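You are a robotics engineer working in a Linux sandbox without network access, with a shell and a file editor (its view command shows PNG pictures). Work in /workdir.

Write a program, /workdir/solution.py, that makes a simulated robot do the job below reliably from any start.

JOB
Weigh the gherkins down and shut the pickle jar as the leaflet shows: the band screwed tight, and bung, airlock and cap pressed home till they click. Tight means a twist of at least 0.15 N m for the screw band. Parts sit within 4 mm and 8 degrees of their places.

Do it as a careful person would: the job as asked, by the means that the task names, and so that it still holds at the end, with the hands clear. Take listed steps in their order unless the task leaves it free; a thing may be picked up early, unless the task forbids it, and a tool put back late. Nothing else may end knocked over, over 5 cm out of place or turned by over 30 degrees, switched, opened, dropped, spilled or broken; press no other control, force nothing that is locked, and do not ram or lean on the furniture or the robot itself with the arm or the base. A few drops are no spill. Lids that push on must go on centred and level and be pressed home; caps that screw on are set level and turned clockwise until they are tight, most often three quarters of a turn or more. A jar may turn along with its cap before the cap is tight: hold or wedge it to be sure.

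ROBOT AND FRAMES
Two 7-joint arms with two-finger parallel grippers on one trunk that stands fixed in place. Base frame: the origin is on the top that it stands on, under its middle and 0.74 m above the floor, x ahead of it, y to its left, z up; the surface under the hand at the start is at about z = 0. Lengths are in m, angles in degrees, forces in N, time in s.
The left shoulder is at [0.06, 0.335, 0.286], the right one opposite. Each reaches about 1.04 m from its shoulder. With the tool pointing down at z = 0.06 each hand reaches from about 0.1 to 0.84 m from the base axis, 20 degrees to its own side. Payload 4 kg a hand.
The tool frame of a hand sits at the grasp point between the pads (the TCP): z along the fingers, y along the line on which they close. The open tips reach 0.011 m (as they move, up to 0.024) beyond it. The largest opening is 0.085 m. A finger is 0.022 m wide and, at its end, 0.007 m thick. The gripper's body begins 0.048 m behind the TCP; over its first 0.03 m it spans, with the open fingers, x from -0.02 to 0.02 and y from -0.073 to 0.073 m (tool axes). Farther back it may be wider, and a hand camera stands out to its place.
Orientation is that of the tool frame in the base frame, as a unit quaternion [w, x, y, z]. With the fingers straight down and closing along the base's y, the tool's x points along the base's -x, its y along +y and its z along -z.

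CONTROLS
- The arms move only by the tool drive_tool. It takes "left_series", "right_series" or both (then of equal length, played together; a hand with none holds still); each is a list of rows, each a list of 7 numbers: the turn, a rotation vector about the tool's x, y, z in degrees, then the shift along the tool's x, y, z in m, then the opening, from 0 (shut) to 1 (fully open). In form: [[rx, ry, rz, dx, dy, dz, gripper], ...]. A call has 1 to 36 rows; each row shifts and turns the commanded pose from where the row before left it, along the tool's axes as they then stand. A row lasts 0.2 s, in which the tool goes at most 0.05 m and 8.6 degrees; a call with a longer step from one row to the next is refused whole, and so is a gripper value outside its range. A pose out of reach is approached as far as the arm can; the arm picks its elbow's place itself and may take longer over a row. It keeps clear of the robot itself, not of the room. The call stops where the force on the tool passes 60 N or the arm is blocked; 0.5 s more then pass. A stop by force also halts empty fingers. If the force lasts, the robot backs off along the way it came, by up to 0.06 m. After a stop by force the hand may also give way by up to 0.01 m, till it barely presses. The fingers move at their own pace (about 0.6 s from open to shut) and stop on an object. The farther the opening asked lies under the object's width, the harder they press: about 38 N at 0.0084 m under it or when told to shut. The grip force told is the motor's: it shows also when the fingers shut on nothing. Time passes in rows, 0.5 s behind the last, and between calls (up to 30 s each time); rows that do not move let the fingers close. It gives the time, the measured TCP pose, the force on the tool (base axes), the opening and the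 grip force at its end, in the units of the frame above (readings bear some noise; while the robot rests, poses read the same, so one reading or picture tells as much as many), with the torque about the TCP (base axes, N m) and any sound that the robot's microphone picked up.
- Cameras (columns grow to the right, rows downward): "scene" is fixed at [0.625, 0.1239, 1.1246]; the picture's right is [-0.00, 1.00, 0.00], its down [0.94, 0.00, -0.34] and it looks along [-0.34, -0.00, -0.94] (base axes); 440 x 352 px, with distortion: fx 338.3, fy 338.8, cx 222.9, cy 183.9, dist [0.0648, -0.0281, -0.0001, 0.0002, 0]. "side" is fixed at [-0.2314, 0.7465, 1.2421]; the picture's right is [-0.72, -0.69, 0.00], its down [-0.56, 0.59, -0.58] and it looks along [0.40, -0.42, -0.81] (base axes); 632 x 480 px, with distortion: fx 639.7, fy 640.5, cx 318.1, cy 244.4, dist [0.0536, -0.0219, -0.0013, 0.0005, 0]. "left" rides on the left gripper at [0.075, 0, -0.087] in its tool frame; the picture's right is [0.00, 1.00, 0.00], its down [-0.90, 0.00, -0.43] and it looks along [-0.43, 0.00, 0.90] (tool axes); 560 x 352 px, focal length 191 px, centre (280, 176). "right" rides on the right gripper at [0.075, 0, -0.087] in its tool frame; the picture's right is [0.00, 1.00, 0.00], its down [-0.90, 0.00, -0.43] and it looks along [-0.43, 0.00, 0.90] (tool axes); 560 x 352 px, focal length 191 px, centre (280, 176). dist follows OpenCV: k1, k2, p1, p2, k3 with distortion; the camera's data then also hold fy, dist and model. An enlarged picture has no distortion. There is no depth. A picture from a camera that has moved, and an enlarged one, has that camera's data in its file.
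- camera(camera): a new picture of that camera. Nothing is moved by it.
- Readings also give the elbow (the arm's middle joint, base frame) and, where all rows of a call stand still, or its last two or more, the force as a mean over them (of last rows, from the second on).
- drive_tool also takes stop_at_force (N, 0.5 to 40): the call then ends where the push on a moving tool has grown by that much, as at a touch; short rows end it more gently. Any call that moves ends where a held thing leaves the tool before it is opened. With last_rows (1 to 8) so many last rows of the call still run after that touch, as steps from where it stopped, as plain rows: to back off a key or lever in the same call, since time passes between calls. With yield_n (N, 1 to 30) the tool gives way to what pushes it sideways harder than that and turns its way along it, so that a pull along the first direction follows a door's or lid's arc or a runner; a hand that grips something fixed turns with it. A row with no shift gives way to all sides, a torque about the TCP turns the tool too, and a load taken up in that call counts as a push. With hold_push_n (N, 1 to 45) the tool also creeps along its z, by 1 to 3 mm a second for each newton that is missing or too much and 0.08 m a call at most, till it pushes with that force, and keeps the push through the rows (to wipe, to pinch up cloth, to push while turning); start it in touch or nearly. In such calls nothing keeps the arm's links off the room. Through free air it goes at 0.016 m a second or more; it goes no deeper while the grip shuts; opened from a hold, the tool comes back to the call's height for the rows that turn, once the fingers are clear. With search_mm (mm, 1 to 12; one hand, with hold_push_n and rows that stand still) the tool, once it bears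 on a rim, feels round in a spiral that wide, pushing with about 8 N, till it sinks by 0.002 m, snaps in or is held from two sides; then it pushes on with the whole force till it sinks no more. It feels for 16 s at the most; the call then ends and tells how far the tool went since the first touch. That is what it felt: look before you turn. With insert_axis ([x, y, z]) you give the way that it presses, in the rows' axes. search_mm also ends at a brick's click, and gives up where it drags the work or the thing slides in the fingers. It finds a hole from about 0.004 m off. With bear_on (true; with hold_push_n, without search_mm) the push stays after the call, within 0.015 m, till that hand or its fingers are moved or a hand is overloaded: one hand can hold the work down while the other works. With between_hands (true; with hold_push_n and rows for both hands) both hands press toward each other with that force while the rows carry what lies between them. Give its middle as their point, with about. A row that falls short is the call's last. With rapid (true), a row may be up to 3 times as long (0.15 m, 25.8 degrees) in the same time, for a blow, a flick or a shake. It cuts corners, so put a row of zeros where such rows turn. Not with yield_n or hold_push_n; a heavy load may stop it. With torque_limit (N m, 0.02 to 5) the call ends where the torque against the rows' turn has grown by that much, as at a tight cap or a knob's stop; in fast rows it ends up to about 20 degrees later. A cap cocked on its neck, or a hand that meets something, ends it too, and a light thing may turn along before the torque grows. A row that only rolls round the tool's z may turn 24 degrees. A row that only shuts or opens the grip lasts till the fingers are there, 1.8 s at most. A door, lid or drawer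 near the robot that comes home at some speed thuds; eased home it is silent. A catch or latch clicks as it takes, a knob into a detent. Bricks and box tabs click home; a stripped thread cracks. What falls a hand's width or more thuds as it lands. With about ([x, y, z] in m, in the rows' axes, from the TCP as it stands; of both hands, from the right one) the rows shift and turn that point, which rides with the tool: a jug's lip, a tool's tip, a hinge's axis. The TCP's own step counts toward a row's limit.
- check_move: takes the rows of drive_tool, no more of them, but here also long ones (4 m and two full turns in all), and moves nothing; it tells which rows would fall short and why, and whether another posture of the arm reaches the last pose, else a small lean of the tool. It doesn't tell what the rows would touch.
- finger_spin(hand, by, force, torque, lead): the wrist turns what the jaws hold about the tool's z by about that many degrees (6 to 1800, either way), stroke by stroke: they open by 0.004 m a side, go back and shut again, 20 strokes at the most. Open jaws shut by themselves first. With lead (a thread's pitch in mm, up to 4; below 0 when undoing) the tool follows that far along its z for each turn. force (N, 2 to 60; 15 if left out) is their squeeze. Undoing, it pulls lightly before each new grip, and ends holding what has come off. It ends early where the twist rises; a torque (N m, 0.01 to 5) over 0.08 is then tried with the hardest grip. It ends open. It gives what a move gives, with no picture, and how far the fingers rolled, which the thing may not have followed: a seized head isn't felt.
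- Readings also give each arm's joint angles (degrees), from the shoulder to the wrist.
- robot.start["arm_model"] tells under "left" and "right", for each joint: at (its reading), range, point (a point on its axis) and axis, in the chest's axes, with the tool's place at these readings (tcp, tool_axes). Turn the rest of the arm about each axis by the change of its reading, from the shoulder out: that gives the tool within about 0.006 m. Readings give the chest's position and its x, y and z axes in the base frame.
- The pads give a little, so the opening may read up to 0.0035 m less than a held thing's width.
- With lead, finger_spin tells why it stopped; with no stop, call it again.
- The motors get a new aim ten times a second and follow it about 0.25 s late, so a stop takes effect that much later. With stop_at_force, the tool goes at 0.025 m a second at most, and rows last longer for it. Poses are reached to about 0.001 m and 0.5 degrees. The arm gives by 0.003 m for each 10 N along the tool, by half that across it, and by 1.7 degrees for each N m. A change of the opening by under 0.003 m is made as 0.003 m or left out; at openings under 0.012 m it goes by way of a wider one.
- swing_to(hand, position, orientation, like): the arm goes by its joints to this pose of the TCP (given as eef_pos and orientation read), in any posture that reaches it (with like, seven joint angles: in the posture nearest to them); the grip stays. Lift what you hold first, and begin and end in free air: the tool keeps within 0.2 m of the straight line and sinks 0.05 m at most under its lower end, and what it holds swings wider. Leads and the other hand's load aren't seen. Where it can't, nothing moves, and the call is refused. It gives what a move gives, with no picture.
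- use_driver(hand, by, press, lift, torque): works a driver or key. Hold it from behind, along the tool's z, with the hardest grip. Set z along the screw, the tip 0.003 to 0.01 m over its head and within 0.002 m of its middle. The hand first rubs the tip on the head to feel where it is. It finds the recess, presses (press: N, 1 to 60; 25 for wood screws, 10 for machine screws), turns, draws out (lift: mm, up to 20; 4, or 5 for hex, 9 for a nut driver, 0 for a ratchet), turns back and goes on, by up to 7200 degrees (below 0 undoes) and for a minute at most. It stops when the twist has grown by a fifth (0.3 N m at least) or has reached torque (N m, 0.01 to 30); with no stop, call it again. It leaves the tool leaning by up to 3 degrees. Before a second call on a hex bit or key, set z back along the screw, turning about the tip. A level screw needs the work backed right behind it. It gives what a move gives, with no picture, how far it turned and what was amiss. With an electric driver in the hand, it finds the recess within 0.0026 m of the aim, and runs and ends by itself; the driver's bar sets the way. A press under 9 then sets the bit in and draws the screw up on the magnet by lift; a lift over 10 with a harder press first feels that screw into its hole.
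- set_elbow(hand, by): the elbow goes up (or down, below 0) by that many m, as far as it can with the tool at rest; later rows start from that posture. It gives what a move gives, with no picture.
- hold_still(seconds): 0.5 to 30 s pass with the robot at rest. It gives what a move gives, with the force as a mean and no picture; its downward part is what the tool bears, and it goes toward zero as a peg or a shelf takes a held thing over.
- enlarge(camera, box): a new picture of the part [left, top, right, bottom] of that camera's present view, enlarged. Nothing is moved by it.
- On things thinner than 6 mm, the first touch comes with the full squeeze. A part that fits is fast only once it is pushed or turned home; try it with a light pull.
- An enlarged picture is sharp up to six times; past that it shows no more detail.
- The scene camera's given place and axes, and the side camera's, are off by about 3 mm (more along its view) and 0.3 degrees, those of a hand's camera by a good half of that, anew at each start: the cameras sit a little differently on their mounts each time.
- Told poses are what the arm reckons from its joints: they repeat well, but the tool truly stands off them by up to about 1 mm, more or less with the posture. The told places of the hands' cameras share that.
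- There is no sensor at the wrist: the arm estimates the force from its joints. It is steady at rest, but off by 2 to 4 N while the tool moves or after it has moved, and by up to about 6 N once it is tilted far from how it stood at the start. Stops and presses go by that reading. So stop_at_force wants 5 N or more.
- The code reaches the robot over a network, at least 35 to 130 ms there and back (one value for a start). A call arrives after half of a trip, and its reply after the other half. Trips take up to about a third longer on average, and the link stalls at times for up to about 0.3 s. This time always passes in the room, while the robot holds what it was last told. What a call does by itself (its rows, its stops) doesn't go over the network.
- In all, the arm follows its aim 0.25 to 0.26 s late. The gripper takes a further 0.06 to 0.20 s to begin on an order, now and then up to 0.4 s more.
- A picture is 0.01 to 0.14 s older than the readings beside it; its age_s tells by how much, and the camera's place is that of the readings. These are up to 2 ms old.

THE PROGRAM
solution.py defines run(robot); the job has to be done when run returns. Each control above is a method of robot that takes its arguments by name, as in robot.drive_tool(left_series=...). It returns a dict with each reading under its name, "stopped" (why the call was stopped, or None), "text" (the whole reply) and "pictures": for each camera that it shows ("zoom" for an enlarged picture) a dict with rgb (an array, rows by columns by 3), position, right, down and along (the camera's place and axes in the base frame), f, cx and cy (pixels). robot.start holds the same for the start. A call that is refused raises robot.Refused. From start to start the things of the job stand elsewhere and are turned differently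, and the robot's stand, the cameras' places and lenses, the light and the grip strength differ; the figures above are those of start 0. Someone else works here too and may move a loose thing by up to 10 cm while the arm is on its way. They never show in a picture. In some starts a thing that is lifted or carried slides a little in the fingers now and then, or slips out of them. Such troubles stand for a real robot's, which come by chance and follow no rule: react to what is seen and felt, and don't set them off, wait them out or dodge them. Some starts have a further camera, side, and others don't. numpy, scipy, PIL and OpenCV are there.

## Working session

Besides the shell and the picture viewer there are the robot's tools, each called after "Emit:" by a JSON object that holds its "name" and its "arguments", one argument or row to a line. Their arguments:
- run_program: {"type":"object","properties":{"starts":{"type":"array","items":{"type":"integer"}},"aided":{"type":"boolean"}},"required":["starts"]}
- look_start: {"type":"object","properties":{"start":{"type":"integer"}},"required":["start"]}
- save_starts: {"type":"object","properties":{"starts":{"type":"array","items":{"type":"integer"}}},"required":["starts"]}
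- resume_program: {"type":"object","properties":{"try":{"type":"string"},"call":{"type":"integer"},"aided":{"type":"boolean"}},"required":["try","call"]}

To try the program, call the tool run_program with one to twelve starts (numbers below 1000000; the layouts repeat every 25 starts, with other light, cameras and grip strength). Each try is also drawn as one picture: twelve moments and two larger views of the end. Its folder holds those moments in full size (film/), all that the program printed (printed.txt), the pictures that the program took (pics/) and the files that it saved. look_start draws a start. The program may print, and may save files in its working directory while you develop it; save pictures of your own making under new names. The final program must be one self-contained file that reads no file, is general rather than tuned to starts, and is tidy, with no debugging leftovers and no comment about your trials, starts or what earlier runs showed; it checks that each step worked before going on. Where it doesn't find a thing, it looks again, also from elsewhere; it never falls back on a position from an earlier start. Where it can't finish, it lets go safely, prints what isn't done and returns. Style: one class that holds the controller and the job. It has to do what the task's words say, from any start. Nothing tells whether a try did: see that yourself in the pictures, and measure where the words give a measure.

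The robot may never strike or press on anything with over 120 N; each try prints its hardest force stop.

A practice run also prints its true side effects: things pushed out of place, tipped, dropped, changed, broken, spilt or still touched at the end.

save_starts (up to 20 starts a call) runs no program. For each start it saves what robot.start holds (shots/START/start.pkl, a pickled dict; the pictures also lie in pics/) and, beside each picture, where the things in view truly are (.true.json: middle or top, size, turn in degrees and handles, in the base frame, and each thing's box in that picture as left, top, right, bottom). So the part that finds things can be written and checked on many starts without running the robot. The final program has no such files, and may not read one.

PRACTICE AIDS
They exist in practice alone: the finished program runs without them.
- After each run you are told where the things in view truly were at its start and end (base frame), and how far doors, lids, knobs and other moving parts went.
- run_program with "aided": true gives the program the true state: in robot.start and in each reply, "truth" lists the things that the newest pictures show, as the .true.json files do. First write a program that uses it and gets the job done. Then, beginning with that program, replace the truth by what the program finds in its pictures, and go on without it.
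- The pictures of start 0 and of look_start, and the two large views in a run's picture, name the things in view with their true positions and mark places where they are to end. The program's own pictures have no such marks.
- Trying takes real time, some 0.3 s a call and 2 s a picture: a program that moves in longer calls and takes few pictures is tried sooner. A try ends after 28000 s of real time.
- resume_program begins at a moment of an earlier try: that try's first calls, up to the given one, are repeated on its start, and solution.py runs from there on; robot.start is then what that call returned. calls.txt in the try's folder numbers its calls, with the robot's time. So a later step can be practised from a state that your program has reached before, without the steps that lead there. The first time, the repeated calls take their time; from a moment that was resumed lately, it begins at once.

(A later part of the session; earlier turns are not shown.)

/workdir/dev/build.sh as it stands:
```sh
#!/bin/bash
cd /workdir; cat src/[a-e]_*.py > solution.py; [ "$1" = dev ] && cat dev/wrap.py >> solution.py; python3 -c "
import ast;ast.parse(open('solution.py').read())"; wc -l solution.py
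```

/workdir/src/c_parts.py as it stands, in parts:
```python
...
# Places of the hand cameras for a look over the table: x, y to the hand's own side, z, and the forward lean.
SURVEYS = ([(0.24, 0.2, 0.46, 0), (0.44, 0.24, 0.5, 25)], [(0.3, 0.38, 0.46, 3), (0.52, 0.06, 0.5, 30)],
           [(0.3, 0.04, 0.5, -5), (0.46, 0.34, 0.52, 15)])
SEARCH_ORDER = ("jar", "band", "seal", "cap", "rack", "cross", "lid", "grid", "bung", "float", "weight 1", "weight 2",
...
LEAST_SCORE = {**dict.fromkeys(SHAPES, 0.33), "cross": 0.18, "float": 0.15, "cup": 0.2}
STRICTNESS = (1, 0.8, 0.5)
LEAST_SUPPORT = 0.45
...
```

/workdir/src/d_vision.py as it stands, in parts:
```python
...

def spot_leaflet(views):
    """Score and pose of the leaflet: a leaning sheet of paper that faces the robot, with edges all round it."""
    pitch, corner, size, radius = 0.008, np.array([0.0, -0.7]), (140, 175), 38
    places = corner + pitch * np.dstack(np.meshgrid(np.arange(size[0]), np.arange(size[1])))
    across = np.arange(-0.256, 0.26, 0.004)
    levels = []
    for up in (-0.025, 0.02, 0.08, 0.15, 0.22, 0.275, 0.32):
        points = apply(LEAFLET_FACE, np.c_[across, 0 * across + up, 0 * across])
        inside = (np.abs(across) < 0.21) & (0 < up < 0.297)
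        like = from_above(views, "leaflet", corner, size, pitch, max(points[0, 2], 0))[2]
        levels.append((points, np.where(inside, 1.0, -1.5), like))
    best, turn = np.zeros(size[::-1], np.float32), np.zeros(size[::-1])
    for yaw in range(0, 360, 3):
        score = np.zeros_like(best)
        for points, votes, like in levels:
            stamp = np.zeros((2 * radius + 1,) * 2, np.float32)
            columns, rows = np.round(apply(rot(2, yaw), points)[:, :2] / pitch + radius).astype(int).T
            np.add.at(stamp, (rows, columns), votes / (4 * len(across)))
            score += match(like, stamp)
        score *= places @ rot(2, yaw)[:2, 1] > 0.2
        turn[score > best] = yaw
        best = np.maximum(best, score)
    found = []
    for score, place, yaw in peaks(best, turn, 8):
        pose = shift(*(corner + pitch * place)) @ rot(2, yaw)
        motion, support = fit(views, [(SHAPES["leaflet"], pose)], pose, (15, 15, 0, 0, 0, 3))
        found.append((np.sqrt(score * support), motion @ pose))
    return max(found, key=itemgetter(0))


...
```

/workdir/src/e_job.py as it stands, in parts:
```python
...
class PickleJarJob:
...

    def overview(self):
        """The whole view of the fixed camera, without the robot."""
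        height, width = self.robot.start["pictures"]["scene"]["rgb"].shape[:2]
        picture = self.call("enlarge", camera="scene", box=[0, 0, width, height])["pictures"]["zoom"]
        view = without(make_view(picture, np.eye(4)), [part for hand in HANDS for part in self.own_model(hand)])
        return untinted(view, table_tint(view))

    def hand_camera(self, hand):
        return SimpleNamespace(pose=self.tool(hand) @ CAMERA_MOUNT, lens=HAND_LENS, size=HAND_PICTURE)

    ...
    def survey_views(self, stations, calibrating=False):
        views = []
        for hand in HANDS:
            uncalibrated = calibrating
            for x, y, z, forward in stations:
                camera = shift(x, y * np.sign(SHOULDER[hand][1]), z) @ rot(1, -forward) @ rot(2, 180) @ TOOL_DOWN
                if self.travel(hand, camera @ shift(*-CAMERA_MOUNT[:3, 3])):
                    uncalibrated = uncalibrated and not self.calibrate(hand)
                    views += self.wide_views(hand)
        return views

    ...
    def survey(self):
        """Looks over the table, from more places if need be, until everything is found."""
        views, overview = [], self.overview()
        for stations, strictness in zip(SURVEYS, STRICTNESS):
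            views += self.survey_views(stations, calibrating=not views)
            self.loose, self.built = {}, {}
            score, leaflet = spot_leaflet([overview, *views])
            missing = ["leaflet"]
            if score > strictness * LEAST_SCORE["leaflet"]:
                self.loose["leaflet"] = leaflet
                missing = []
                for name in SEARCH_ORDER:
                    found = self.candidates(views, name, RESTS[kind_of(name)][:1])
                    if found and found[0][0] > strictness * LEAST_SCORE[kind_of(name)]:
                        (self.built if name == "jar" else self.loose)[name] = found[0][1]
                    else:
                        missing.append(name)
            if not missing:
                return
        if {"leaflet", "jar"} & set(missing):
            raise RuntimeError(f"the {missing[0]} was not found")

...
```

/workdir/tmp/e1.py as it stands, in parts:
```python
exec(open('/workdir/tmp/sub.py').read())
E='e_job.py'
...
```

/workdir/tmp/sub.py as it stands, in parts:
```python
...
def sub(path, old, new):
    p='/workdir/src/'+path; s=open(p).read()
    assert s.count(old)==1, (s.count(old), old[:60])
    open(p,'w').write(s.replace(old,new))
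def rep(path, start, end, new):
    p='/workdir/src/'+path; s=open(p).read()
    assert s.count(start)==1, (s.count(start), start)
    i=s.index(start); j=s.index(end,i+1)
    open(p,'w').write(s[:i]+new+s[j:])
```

```bash
cd /workdir && sed -n 450,890p src/e_job.py
```

```text
            view = without(self.zoom(hand, circle(top, 0.066), 0.012), self.load_model(hand))
            if self.sight(view, (3, 3, 0.5, 0, 0, 3 * ("band" in names))):
                if len(self.built) == 1:
                    self.gherkins = gherkin_heading(view, self.built["jar"])
                return
            kind = next(name for name in ("band", "lid", "seal", "grid", "jar") if name in self.built)
            views = [without(view, self.load_model(hand)) for view in self.wide_views(hand)]
            score, pose = spot(views, kind, RESTS[kind][0], top[:2, 3], (0.2, 0.2), 0.002, self.built[kind][2, 3])[0]
            if score > LEAST_SCORE[kind]:
                turn = heading(pose[:, 0]) - heading(self.built[kind][:, 0]) if kind == "band" else 0
                motion = shift(*pose[:2, 3]) @ rot(2, wrap(turn, 180)) @ shift(*-self.built[kind][:2, 3])
                self.built = {name: motion @ pose for name, pose in self.built.items()}
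        raise RuntimeError("the jar could not be made out")

    # ------------------------------------------------------------ taking and setting down

    def seats(self, name):
        """The poses in which a part is home on the jar."""
        seat = SEATS[kind_of(name)]
        centre = shift(*self.built[seat.on][:2, 3], seat.home)
        if kind_of(name) != "weight":
            return centre @ spins()
        sides = centre @ rot(2, self.gherkins) @ spins(2) @ shift(x=0.001)
        taken = [pose for other, pose in self.built.items() if kind_of(other) == "weight"]
        return np.array([side for side in sides if all(side[:, 0] @ pose[:, 0] < 0 for pose in taken)])

    def over_seat(self, name, pose):
        return apart(pose, self.seats(name)[0]) < 0.006

    def seat_choices(self, hand, name, hold, width):
        """The seats that a hand can set a part in, with their costs, best first."""
        seat = SEATS[kind_of(name)]
        tools = self.seats(name) @ np.linalg.inv(hold)
        tools = np.stack([shift(z=up) @ tools for up in (0, seat.entry - seat.home + 0.03)], 1)
        costs = np.maximum(12 - joint_room(arm_joints(hand, tools)).min(1), 0) * 2
        return self.easiest(hand, tools, costs, opening=width + 0.01, loaded=False, fingers=False)

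    def grasp_choices(self, name, pose):
        """The ways to take a part that lies in this pose, as (cost, hand, grasp), best first."""
        grasps = GRASPS[kind_of(name)]
        tools = pose @ grasps.tool
        tools = np.stack([tools, tools @ shift(z=-0.025), tools @ shift(z=-STAND_OFF), shift(z=0.03) @ tools], 1)
        tips = tip_height(tools[:, 0], grasps.width)
        behind_lip = (name == "seal") & (0.1 < tips) & (tips < SEATS["seal"].entry)
        scraping = (lean(pose) > 20) & (tips < 0.0008)
        choices = []
        for hand in HANDS:
            for width in np.unique(grasps.width):
                costs = np.where((grasps.width == width) & ~behind_lip & ~scraping, grasps.cost, np.inf)
                able, costs = self.easiest(hand, tools, costs, gap=0.001, opening=width + GRASP_ROOM, ignore=name,
                                           fingers=pose[2, 3] < 0.1)
                choices += [(cost, hand, grasp) for grasp, cost in zip(able, costs)]
        return sorted(choices)

    def plan(self, name, choices):
        """Of these ways to take a part, the best that also lets it be fitted, as (cost, hand, grasp)."""
        grasps = GRASPS[kind_of(name)]
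        plans = []
        for cost, hand, grasp in [choice for choice in choices if grasps.fits[choice[2]]][:60]:
            if len(plans) >= 12 or (plans and cost > min(plans)[0]):
                break
            _, costs = self.seat_choices(hand, name, np.linalg.inv(grasps.tool[grasp]), grasps.width[grasp])
            plans += [(cost + costs[0], hand, grasp)] if len(costs) else []
        return min(plans, default=None)

    def pick(self, name):
        """Takes a loose part after a close look; tells whether the grasp lets it be fitted."""
        grasps, doubted, barred, seen, misses = GRASPS[kind_of(name)], [], [], False, 0
        for _ in range(24):
            if name not in self.loose:
                self.search(name, doubted)
            choices = [choice for choice in self.grasp_choices(name, self.loose[name]) if choice[1:] not in barred]
            if (misses or not choices) and self.over_seat(name, self.loose[name]):
                raise InterruptedError(f"the {name} could not be taken off the jar")
            if not choices or misses == 4:
                doubted.append(self.loose[name])
                self.search(name, doubted)
                barred, seen, misses = [], False, 0
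                continue
            plan = self.plan(name, choices)
            _, hand, grasp = plan or choices[0]
            goal = self.loose[name] @ grasps.tool[grasp]
            offset = between(self.tool(hand), goal @ shift(z=-STAND_OFF))
            near = seen and np.linalg.norm(offset[:3]) < 0.04 and np.linalg.norm(offset[3:]) < 35
            self.grip(hand, grasps.width[grasp] + GRASP_ROOM if near else FULL_OPENING)
            if not self.travel(hand, goal @ shift(z=-STAND_OFF)):
                barred.append((hand, grasp))
            elif not near:
                seen = self.measure(hand, name)
                misses = misses if seen else 4
            elif self.take(hand, name, goal, grasps.width[grasp]):
                return plan is not None
            else:
                barred.append((hand, grasp))
                seen, misses = False, misses + 1
        raise RuntimeError(f"the {name} could not be picked up")

    def close_on(self, hand, goal, width, soft=False):
        """Goes down to a grasp and shuts the fingers; backs out and says so unless they hold what was meant."""
        self.move(hand, goal @ shift(z=-0.03), stop_at_force=8)
        if self.feel(hand, goal) < 0.0025:
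            self.grip(hand, width - 0.01 if soft else 0)
            narrower = width - self.readings[hand + "_opening"]
            if -0.003 < narrower < (0.0095 if soft else 0.0045) and self.readings[hand + "_gripper_force"] > 1.5:
                return True
            self.grip(hand, width + GRASP_ROOM)
        self.move(hand, goal @ shift(z=-STAND_OFF))
        return False

    def take(self, hand, name, goal, width):
        """Grasps a loose part and lifts it; tells whether it was there."""
        if not self.close_on(hand, goal, width, soft=name == "bung"):
            return False
        lay = self.loose.pop(name)
        missed = between(self.tool(hand), goal) * [1, 0, 1, 0, 1, 0]
        self.held = SimpleNamespace(hand=hand, name=name, width=width, taken=self.tool(hand),
                                    pose=screw(missed) @ np.linalg.inv(goal) @ lay)
        self.move(hand, shift(z=0.03) @ self.tool(hand), 0.01)
        self.measure_hold()
        return True

    def let_go(self, room):
        """Opens the hand a little and backs it out; gives the pose in which the part was left."""
        hand, kind = self.held.hand, kind_of(self.held.name)
        pose = self.tool(hand) @ self.held.pose
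        width, self.held = self.held.width, None
        self.grip(hand, self.readings[hand + "_opening"] - 0.002)
        self.grip(hand, width + room)
        away = self.tool(hand) @ shift(z=-0.05) if kind == "cup" else shift(z=0.05) @ self.tool(hand)
        self.move(hand, away, 0.01)
        return pose

    def free_places(self, rest):
        """Poses in which the held part can be laid on the table, resting in one way, easiest first."""
        hand, kind = self.held.hand, kind_of(self.held.name)
        spots = np.vstack([circle(shift(*self.built["jar"][:2, 3]), radius) for radius in (0.17, 0.21, 0.25, 0.29)])
        others = cKDTree(np.vstack([apply(pose, CLOUDS[kind_of(other)])[:, :2]
                                    for other, pose in {**self.loose, **self.built}.items()]))
        room = others.query(spots[:, :2])[0] - RADII[kind]
        costs = np.where((room > 0.005) & (spots[:, 0] > 0.14), 300 * np.maximum(0.04 - room, 0), np.inf)
        poses = np.array([shift(*place) @ spin @ rest for place in spots for spin in spins(12)])
        tools = poses @ np.linalg.inv(self.held.pose)
        costs = np.where(tip_height(tools, self.held.width) > -0.004, np.repeat(costs, 12), np.inf)
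        order, _ = self.easiest(hand, np.stack([shift(z=up) @ tools for up in (0.005, 0.05)], 1), costs, gap=0.001,
                                opening=self.held.width + GRASP_ROOM)
        return poses[order]

    def set_down(self, pose):
        """Lays the held part down in a pose; tells whether it got there."""
        hand, name = self.held.hand, self.held.name
        goal = pose @ np.linalg.inv(self.held.pose)
        if not self.travel(hand, shift(z=0.05) @ goal):
            return False
        if self.feel(hand, shift(z=-0.002) @ goal) > 0.009:
            self.move(hand, shift(z=0.05) @ goal)
            self.measure_hold()
            return False
        self.let_go(0.02 if name == "cup" else GRASP_ROOM)
        self.loose[name] = pose
        return True

    def put_aside(self, for_regrasp):
        """Lays the part on a free spot, for a regrasp on one that it can be fitted from; else back where it was."""
        name = self.held.name
        for rest, _, _ in RESTS[kind_of(name)]:
            if lying(rest):
                self.held.pose = min(self.held.pose @ spins(72), key=lambda hold: (rest @ np.linalg.inv(hold))[2, 2])
            poses = self.free_places(rest)[:80:4]
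            plans = [self.plan(name, self.grasp_choices(name, pose)) if for_regrasp else (0,) for pose in poses]
            if any(self.set_down(poses[index]) for _, index in sorted(
                    (plan[0], index) for index, plan in enumerate(plans) if plan)):
                return
        if not self.set_down(self.held.taken @ self.held.pose):
            raise RuntimeError(f"there is no free place for the {name}")

    # ------------------------------------------------------------ fitting

    def foot(self):
        """Height of the held part's foot."""
        return (self.tool(self.held.hand) @ self.held.pose)[2, 3]

    def lower(self, name):
        """Sets the held part into its seat; tells whether it has gone in."""
        hand, seat = self.held.hand, SEATS[kind_of(name)]
        for aside in ((0, 0), (0, 0), (1, 0), (-0.5, 0.9), (-0.5, -0.9)):
            order, _ = self.seat_choices(hand, name, self.held.pose, self.held.width)
            if not len(order):
                return False

            def tool_at(height):
                offset = shift(aside[0] * MM, aside[1] * MM, height - seat.home)
                return offset @ self.seats(name)[order[0]] @ np.linalg.inv(self.held.pose)

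            self.sight_jar(hand, tool_at(seat.entry))
            if not self.travel(hand, tool_at(seat.entry + 0.025)):
                return False
            self.measure_hold()
            self.move(hand, tool_at(seat.entry + 0.012), stop_at_force=10)
            self.settle(hand, tool_at(seat.entry + 0.005))
            touched = self.feel(hand, tool_at(seat.home - 0.004)) > 0.0017
            if name in FELT_IN and seat.landed < self.foot() < seat.entry + 0.002:
                down = -self.tool(hand)[2, :3]
                self.drive(hand, np.zeros((8, 6)), hold_push_n=18, search_mm=3, insert_axis=down.tolist())
                self.ease_off(hand)
            if touched and self.foot() < seat.landed:
                return True
            self.move(hand, tool_at(seat.entry + 0.025), 0.01)
            self.measure_hold()
        return False

    def inspect(self, hand, name, expected):
        """Looks at a part that was left on the jar; gives its pose, or None if it is not there."""
        kind = kind_of(name)
        self.grip(hand, FULL_OPENING)
        centre = shift(*expected[:2, 3], max(expected[2, 3], 0.172))
        tools = [self.tool(hand)] if lean(self.tool(hand)) > 145 else spins(12) @ TOOL_DOWN
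        for distances in ((0.16, 0.19, 0.22), (0.26, 0.3)):
            if self.look_at(hand, centre, 0.066, tools, distances):
                view = self.zoom(hand, circle(centre, 0.066), 0.01)
                if kind not in ("seal", "lid", "band"):
                    self.sight(without(view, [(SHAPES[kind], expected)]), (1, 1, 0.5, 0, 0, 1 * ("band" in self.built)))
                pose, support = self.refine(view, kind, expected, (2, 2, 2, 2, 2, 3 * (kind in ("weight", "band"))))
                if support > LEAST_SUPPORT:
                    return pose
            tools = spins(12) @ TOOL_DOWN
        return None

    def sits(self, name, pose):
        """Whether a part in this pose is level and as deep and as central in its seat as it has to be."""
        seat = SEATS[kind_of(name)]
        seats = self.seats(name)
        nearest = seats[np.argmax(seats[:, :, 0] @ pose[:, 0])]
        turned = abs(wrap(heading(pose[:, 0]) - heading(nearest[:, 0]))) if kind_of(name) == "weight" else 0
        if name == "seal" and circle(pose, 0.057)[:, 2].max() > seat.home + 0.0023:
            return False
        return apart(pose, nearest) < 0.003 and lean(pose) < 4 and turned < 5 and pose[2, 3] < seat.home + 0.003

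    def ease_off(self, hand):
        """Takes up the arm's give after a push from above."""
        up = 0.2 * MM * max(self.force(hand)[2], 0) * self.tool(hand)[2, :3]
        self.drive(hand, [[*up, 0, 0, 0]] * 2)

    def press(self, hand, name, clicks):
        """Presses a push fit with the finger tips, and turns it a little while it will not click.

        Tells whether it has clicked since this count of clicks, and is felt at its proper height.
        """
        face, opening, height, width = PUSH_FITS[name]
        seats = self.seats(name)
        tools = seats @ shift(z=face) @ TOOL_DOWN @ shift(z=-tip_reach(opening))
        order, _ = self.easiest(hand, np.stack([shift(z=0.02) @ tools, tools, tools @ rot(2, 30)], 1),
                                opening=opening, fingers=False)
        if not len(order) or not self.travel(hand, shift(z=0.025) @ tools[order[0]]):
            return False
        goal = tools[order[0]]
        for attempt in range(13):
            if attempt:
                self.grip(hand, width + GRASP_ROOM)
                if not self.close_on(hand, seats[order[0]] @ pinch(shift(z=height), width, 0), width, name == "bung"):
                    break
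                self.move(hand, self.tool(hand) @ rot(2, 30))
                self.grip(hand, width + 0.012)
                self.move(hand, shift(z=0.025) @ goal)
            self.grip(hand, opening)
            self.move(hand, shift(z=0.016) @ goal, stop_at_force=8)
            on_top = 0.0005 < self.feel(hand, shift(z=-0.004) @ goal) < 0.017
            for push in PUSHES:
                if on_top and (push == PUSHES[0] or self.clicks == clicks):
                    self.drive(hand, np.zeros((8, 6)), hold_push_n=push)
            self.ease_off(hand)
            down = abs(self.tool(hand)[2, 3] - goal[2, 3]) < 0.003
            self.move(hand, shift(z=0.025) @ goal, 0.01)
            if self.clicks > clicks or not on_top:
                return on_top and down
        return False

    def finish(self, hand, name, left, clicks):
        """Presses a part that was left on the jar home, or looks how it lies; tells whether it is in its place."""
        seat = SEATS[kind_of(name)]
        expected = shift(*left[:2, 3], seat.home) @ rot(2, heading(left[:, 0]))
        self.loose[name] = shift(z=seat.landed - seat.home) @ expected
        if name in PUSH_FITS and self.press(hand, name, clicks):
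            pose = self.seats(name)[0]
        else:
            pose = self.inspect(hand, name, expected)
            if pose is None:
                self.search(name, [])
                return False
            if (name in PUSH_FITS and self.clicks == clicks) or not self.sits(name, pose):
                self.loose[name] = pose
                return False
        del self.loose[name]
        self.built[name] = shift(*pose[:2, 3], seat.home) @ rot(2, heading(pose[:, 0]))
        return True

    def recover(self, name):
        """Finds a part again that has slipped out of the hand; tells whether it has fallen into its place."""
        fallen = self.loose.pop(name)
        hand = min(HANDS, key=lambda side: np.linalg.norm(self.tool(side)[:3, 3] - fallen[:3, 3]))
        if self.tool(hand)[2, 3] < 0.07 or apart(fallen, self.built["jar"]) < 0.1:
            self.move(hand, shift(z=0.06) @ self.tool(hand), stop_at_force=10)
        if self.over_seat(name, fallen):
            return self.finish(hand, name, fallen, self.clicks)
        self.loose[name] = shift(*fallen[:2, 3])
        self.search(name, [])
        return False

    def try_part(self, name):
        """Picks a part up, sets it in its seat and checks it; tells whether it is in its place."""
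        clicks = self.clicks
        if not self.pick(name) or not self.lower(name):
            self.put_aside(for_regrasp=True)
            return False
        hand = self.held.hand
        left = self.let_go(RELEASE_ROOM.get(kind_of(name), 0.012))
        return self.finish(hand, name, left, clicks)

    def fit_part(self, name):
        for _ in range(8):
            try:
                if self.try_part(name):
                    return
            except InterruptedError:
                if self.recover(name):
                    return
        raise RuntimeError(f"the {name} would not go into its place")

    def plan_stroke(self):
        """The hand, the grasp on a lug and the angle of the longest clockwise stroke of the band."""
        grasps = [spin @ pinch(shift(0.062, 0, 0.03) @ flip, 0.012, 0) for spin in spins(2) for flip in spins(2)]
        strokes = []
        for hand in HANDS:
            gaps = self.clearance(hand, opening=0.03, fingers=False)
            for grasp in grasps:
                tools = self.built["band"] @ rot(2, -np.arange(-10, 240, 10)) @ grasp
                joints = arm_joints(hand, tools)
                able = (joint_room(joints) > 3) & (gaps(joints) > 0.01)
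                able &= joint_room(arm_joints(hand, shift(z=STAND_OFF) @ tools)) > 0
                able[1:] &= np.abs(np.diff(joints, axis=0)).max(1) < 60
                angle = 10 * np.argmin(np.r_[able, False]) - 20
                moving = np.abs(self.joints(hand) - PARKED)[:6].max() > 3
                strokes.append((angle + 100 * moving * (angle > 60), angle, hand, grasp))
        return max(strokes, key=itemgetter(0))[1:]

    def twist(self, hand, most, lightly, running):
        """Turns the held band clockwise along its thread; gives the angle and whether it became tight.

        Unless lightly, the hand bears down on the band, which holds the jar fast on the table. running gathers
        the torques that the band takes while it runs free.
        """
        centre, start = self.built["band"][:3, 3], self.tool(hand)
        bearing = {} if lightly else {"hold_push_n": 30}

        def torque():
            arm = self.tool(hand)[:3, 3] - centre
            return np.cross(arm, self.force(hand))[2] + self.readings[hand + "_wrist_torque"][2]

        self.drive(hand, np.zeros((8 if bearing else 1, 6)), **bearing)
        running.append(torque())
        turned, high = 0, 0
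        while (turned < most or high) and high < 2:
            angle = 2 if high else 8 if lightly else 5
            sink = BAND_LEAD * angle / 720 * lightly
            step = between(start, shift(z=-sink) @ swivel(centre, -angle / 2) @ start)
            free = self.drive(hand, [step, step], **bearing)
            turned += angle
            high = high + 1 if not free or torque() - np.median(running[-25:]) > TIGHT_TWIST else 0
            running += [] if high else [torque()]
        self.ease_off(hand)
        if high:
            self.move(hand, swivel(centre, 1.5) @ self.tool(hand))
        return (heading(start[:, 1]) - heading(self.tool(hand)[:, 1]) + 20) % 360 - 20, high > 0

    def tighten(self):
        """Screws the band down stroke by stroke until the twist rises, and checks that it has sunk."""
        turned, running = 0, []
        for _ in range(14):
            most, hand, grasp = self.plan_stroke()
            if most < 20 or not self.travel(hand, shift(z=0.05) @ self.built["band"] @ grasp):
                break
            self.grip(hand, 0.026)
            tight = False
            if self.close_on(hand, self.built["band"] @ grasp, 0.012):
                lightly = turned < 80
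                angle, tight = self.twist(hand, min(most, 120) if lightly else most, lightly, running)
                turned += angle
                self.built["band"] = shift(z=-BAND_LEAD * angle / 360) @ self.built["band"] @ rot(2, -angle)
                self.grip(hand, 0.024)
                self.move(hand, shift(z=0.05) @ self.tool(hand), 0.01)
            pose = self.inspect(hand, "band", self.built["band"])
            if pose is None:
                self.sight_jar(hand, self.tool(hand))
                continue
            drift = shift(*(pose - self.built["band"])[:2, 3])
            self.built = {name: drift @ place for name, place in self.built.items()}
            self.built["band"] = shift(*pose[:3, 3]) @ rot(2, heading(pose[:, 0]))
            if tight and not lightly and pose[2, 3] < BAND_DOWN and lean(pose) < 3:
                return
        raise RuntimeError("the band could not be screwed tight")

    # ------------------------------------------------------------ the whole job

    def work(self):
        for hand in HANDS:
            if not self.swing(hand, PARKED):
                self.park(hand)
            self.grip(hand, FULL_OPENING)
        self.survey()
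        for name in STEPS:
            self.fit_part(name)
            if name == "band":
                self.tighten()
            self.done.append(name)

    def unload(self):
        """Lays down what is still held; failing that, lowers it till it touches and lets go there."""
        if not self.held:
            return
        try:
            self.put_aside(for_regrasp=False)
        except (RuntimeError, self.robot.Refused):
            self.feel(self.held.hand, shift(z=-max(self.foot(), 0) - 0.02) @ self.tool(self.held.hand))
            self.let_go(GRASP_ROOM)

    def run(self):
        for task in (self.work, self.unload, *(partial(self.park, hand) for hand in HANDS)):
            try:
                task()
            except (RuntimeError, InterruptedError, self.robot.Refused) as trouble:
                print("Stopped:", trouble)
        left = [name for name in STEPS if name not in self.done]
        print("Not done: " + ", ".join(left) if left else "The gherkins are weighed down and the jar is shut.")


def run(robot):
    PickleJarJob(robot).run()
```

```bash
cd /workdir && cat dev/wrap.py; cat tmp/sub.py; cat tmp/sm.sh
```

```text
# ======== DEV ONLY
import sys, json, time, traceback, pickle
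from PIL import Image
_out=sys.stdout; _log=open('log.txt','w',buffering=1)
np.set_printoptions(precision=1,suppress=True,linewidth=200)
J=PickleJarJob; D=SimpleNamespace(n=0,pic=0,truth={},job=None,depth=0,t0=time.process_time(),start={})
NAMES={'pressing grid':'grid','rubber seal':'seal','jar lid':'lid','screw band':'band','rubber bung':'bung','airlock cup':'cup','airlock float':'float','airlock cap':'cap','seal holder':'cross','airlock holder':'rack','pickle jar':'jar','leaflet':'leaflet','marble weight':'weight'}
def L(*a): print(f"{D.n:4d}",' '*D.depth,*a,file=_log)
def P(p): return 'None' if p is None else f"({p[0,3]*1e3:.1f},{p[1,3]*1e3:.1f},{p[2,3]*1e3:.1f} y{heading(p[:,0]):.0f} t{lean(p):.1f})"
def TR(k): return ' '.join(f"T({t['centre'][0]*1e3:.0f},{t['centre'][1]*1e3:.0f},{t['centre'][2]*1e3:.0f} f{t['foot_top_z'][0]*1e3:.0f} y{t['yaw']:.0f} t{t['tilt']})" for t in D.truth.get(k,[]))
def F(x):
    if isinstance(x,np.ndarray) and x.shape==(4,4): return P(x)
    if isinstance(x,(float,np.floating)): return f"{x:.4g}"
    if isinstance(x,tuple): return '('+','.join(map(F,x))+')'
    if isinstance(x,(str,int,bool,np.bool_,np.integer,type(None))): return str(x)
    return '.'
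_call=J.call
def call(s,control,**a):
    D.job=s
    try: r=_call(s,control,**a)
    except s.robot.Refused as e: D.n+=1; L('REFUSED',control,str(e)[:200]); raise
    except InterruptedError as e: D.n+=1; L('SLIP',control,str(e),[P(s.tool(h)) for h in HANDS]); raise
    D.n+=1
    if r.get('truth') and control in('enlarge','camera'):
        D.truth={}
        for t in r['truth']: D.truth.setdefault(NAMES[t['name']],[]).append(t)
    ex=[l[:150] for l in r['text'].split('\n') if not l.startswith(('left','right','chest','t:','taken','stopped in row')) and 'of its own' not in l and control!='enlarge']
    if r['stopped'] and 'as much as was asked' not in r['stopped']: ex.append(r['stopped'][:200])
    if ex: L('  >>',control,ex)
    if control=='enlarge':
        D.pic=D.n; pic=r['pictures']['zoom']; Image.fromarray(pic['rgb']).save(f'v{D.n}.png',compress_level=1)
        json.dump({**{k:(v.tolist() if hasattr(v,'tolist') else v) for k,v in pic.items() if k!='rgb'},'tool':{h:s.tool(h).tolist() for h in HANDS},'q':{h:s.joints(h).tolist() for h in HANDS},'w':{h:s.readings[h+'_opening'] for h in HANDS},'cal':s.camera_error.get(a['camera'],np.eye(4)).tolist(),'camera':a['camera'],'truth':r.get('truth'),'held':s.held and [s.held.name,s.held.pose.tolist()],'built':{k:v.tolist() for k,v in s.built.items()},'loose':{k:v.tolist() for k,v in s.loose.items()}},open(f'v{D.n}.json','w'))
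    if control in('drive_tool','swing_to'):
        h=a.get('hand') or [k for k in a if k.endswith('series')][0][:-7]
        L('   .',control[:5],h[0],P(s.tool(h)),'F',s.force(h),'w%.1f/%.0f'%(s.readings[h+'_opening']*1e3,s.readings[h+'_gripper_force']),'STOP' if r['stopped'] else '',np.round(s.joints(h)).astype(int) if control=='swing_to' else 'Mz%.2f'%s.readings[h+'_wrist_torque'][2])
    return r
J.call=call
_fit=fit
def fit(views,model,frame,doubt):
    m,su=_fit(views,model,frame,doubt); L('   f v%d'%D.pic,[float(d) for d in doubt],'su %.2f'%su,between(frame,m@frame)*[1e3,1e3,1e3,1,1,1]); return m,su
def hook(name,after=None):
    f=getattr(J,name)
    def g(s,*a,**k):
        if name in('fit_part','tighten','recover'): pickle.dump({k:v for k,v in vars(s).items() if k not in('robot','readings','work')},open(f'state{D.n}.pkl','wb'))
        if name in('fit_part','pick','lower','search','put_aside','press','tighten','twist','recover'): L('{',name,*map(F,a))
        D.depth+=1
        try: r=f(s,*a,**k)
        finally: D.depth-=1
        L('=',name,*[x for x in a if isinstance(x,str)],'->',F(r),after(s,*a) if after else ''); return r
    setattr(J,name,g)
for n in('fit_part','pick','lower','put_aside','press','tighten','twist','close_on','calibrate','plan','sits','recover'): hook(n)
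hook('survey',lambda s:' '.join(k+P(v) for k,v in {**s.built,**s.loose}.items()))
hook('search',lambda s,n,w:P(s.loose[n]))
hook('measure',lambda s,h,n:P(s.loose[n])+TR(kind_of(n)))
hook('measure_hold',lambda s:s.held.name+P(s.tool(s.held.hand)@s.held.pose)+TR(kind_of(s.held.name)))
hook('sight',lambda s,*a:P(s.built['jar'])+TR('jar'))
hook('inspect',lambda s,h,n,e:TR(kind_of(n)))
hook('feel',lambda s,*a,**k:P(s.tool(s.held.hand)@s.held.pose) if s.held else '')
_cand=J.candidates
def cand(s,views,name,*a):
    r=_cand(s,views,name,*a); L('   c',name,[(round(sc,2),np.round(p[:2,3]*1e3).tolist()) for sc,p in r[:2]]); return r
J.candidates=cand
_route=J.route
def route(s,h,q,room):
    r=_route(s,h,q,room)
    if r is None: L('NO ROUTE',room,h,s.joints(h),q,s.clearance(h)(np.array([s.joints(h),q]))*1e3)
    return r
J.route=route
def run(robot):
    job=J(robot)
    try: job.run()
    except Exception: traceback.print_exc(file=_log); print(traceback.format_exc()[-500:])
    L('END',job.done,'t',job.readings['t'],'cpu',time.process_time()-D.t0)
import sys
def sub(path, old, new):
    p='/workdir/src/'+path; s=open(p).read()
    assert s.count(old)==1, (s.count(old), old[:60])
    open(p,'w').write(s.replace(old,new))
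def rep(path, start, end, new):
    p='/workdir/src/'+path; s=open(p).read()
    assert s.count(start)==1, (s.count(start), start)
    i=s.index(start); j=s.index(end,i+1)
    open(p,'w').write(s[:i]+new+s[j:])
#!/bin/bash
# short log: only the unusual
for r in "$@"; do echo "== $r"; grep -v "   \. \|   c \|   f v" /workdir/runs/$r/log.txt | grep -v "{ search\|{ recover\|= recover.*False\|= calib.*True\|= survey\|= plan\|= sight -> True\|= feel\|= close_on.*True\|= measure_hold\|= measure .*True\|= sits.*True\|= pick.*True\|= lower.*True\|= fit_part\|{ pick\|{ lower\|= inspect.*-> (\|{ twist\|{ press\|= press.*True\|heard: snap\|{ tighten\|= tighten\|NO ROUTE 0.03" | cut -c1-170 | awk '/{ fit_part/{printf "%s:%s%s ",$1,$4,$5; n=1; next} /= twist/{printf "%s ",$6; n=1; next} {if(n)print ""; n=0; print}'; done
```

```bash
cd /workdir && cp -r src tmp/src_055 && python3 - <<'E'
exec(open('/workdir/tmp/sub.py').read())
rep('e_job.py','    def overview(self):','    def hand_camera(self, hand):','')
sub('e_job.py','''        views, overview = [], self.overview()
''','''        views = []
''')
sub('e_job.py','spot_leaflet([overview, *views])','spot_leaflet(views)')
sub('c_parts.py','''SURVEYS = ([(0.24, 0.2, 0.46, 0), (0.44, 0.24, 0.5, 25)], [(0.3, 0.38, 0.46, 3), (0.52, 0.06, 0.5, 30)],
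           [(0.3, 0.04, 0.5, -5), (0.46, 0.34, 0.52, 15)])''','''SURVEYS = ([(0.24, 0.2, 0.46, 0), (0.3, 0.38, 0.46, 3), (0.44, 0.24, 0.5, 25), (0.52, 0.06, 0.5, 30)],
           [(0.3, 0.04, 0.5, -5), (0.46, 0.34, 0.52, 15)])''')
sub('c_parts.py','STRICTNESS = (1, 0.8, 0.5)','STRICTNESS = (0.8, 0.5)')
E
grep -n "STRICTNESS\|SURVEYS" src/*.py; grep -h "= survey" runs/049*/log.txt | cut -c1-60; grep -h "END" runs/049*/log.txt
```

```text
src/c_parts.py:211:SURVEYS = ([(0.24, 0.2, 0.46, 0), (0.3, 0.38, 0.46, 3), (0.44, 0.24, 0.5, 25), (0.52, 0.06, 0.5, 30)],
src/c_parts.py:216:STRICTNESS = (0.8, 0.5)
src/e_job.py:312:        for stations, strictness in zip(SURVEYS, STRICTNESS):
src/e_job.py:339:        for stations, strictness in ((None, 1), *zip(SURVEYS, STRICTNESS)):
  44  = survey -> None jar(342.0,0.0,0.0 y0 t0.0) leaflet(71
  44  = survey -> None jar(340.0,-2.0,0.0 y0 t0.0) leaflet(7
  26  = survey -> None jar(290.0,100.0,0.0 y0 t0.0) leaflet(
  44  = survey -> None jar(340.0,-2.0,0.0 y0 t0.0) leaflet(6
  44  = survey -> None jar(500.0,40.0,0.0 y0 t0.0) leaflet(5
  26  = survey -> None jar(288.0,-48.0,0.0 y0 t0.0) leaflet(
  44  = survey -> None jar(500.0,40.0,0.0 y0 t0.0) leaflet(4
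  44  = survey -> None jar(340.0,2.0,0.0 y0 t0.0) leaflet(67
  44  = survey -> None jar(502.0,38.0,0.0 y0 t0.0) leaflet(4
  44  = survey -> None jar(340.0,-2.0,0.0 y0 t0.0) leaflet(7
 575  END ['grid', 'weight 1', 'weight 2', 'seal', 'lid', 'band', 'bung', 'cup', 'float', 'cap'] t 851.9 cpu 62.668992302999996
 568  END ['grid', 'weight 1', 'weight 2', 'seal', 'lid', 'band', 'bung', 'cup', 'float', 'cap'] t 848.6 cpu 54.888386112
 527  END ['grid', 'weight 1', 'weight 2', 'seal', 'lid', 'band', 'bung', 'cup', 'float', 'cap'] t 775.5 cpu 42.345826398
  63  END [] t 114.4 cpu 22.361394048
 522  END ['grid', 'weight 1', 'weight 2', 'seal', 'lid', 'band', 'bung', 'cup', 'float', 'cap'] t 796.4 cpu 64.704873357
 559  END ['grid', 'weight 1', 'weight 2', 'seal', 'lid', 'band', 'bung', 'cup', 'float', 'cap'] t 878.9 cpu 61.425256649
 568  END ['grid', 'weight 1', 'weight 2', 'seal', 'lid', 'band', 'bung', 'cup', 'float', 'cap'] t 880.0 cpu 42.746762732
 556  END ['grid', 'weight 1', 'weight 2', 'seal', 'lid', 'band', 'bung', 'cup', 'float', 'cap'] t 858.3 cpu 68.748324188
  63  END [] t 96.6 cpu 9.091063084
 570  END ['grid', 'weight 1', 'weight 2', 'seal', 'lid', 'band', 'bung', 'cup', 'float', 'cap'] t 901.3 cpu 71.022862889
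 594  END ['grid', 'weight 1', 'weight 2', 'seal', 'lid', 'band', 'bung'] t 939.7 cpu 71.05477129900001
 533  END ['grid', 'weight 1', 'weight 2', 'seal', 'lid', 'band', 'bung', 'cup', 'float', 'cap'] t 801.8 cpu 61.400714420999996
```

```bash
cd /workdir && dev/build.sh dev && awk 'length>120' src/*.py
```

```text
1766 solution.py
```

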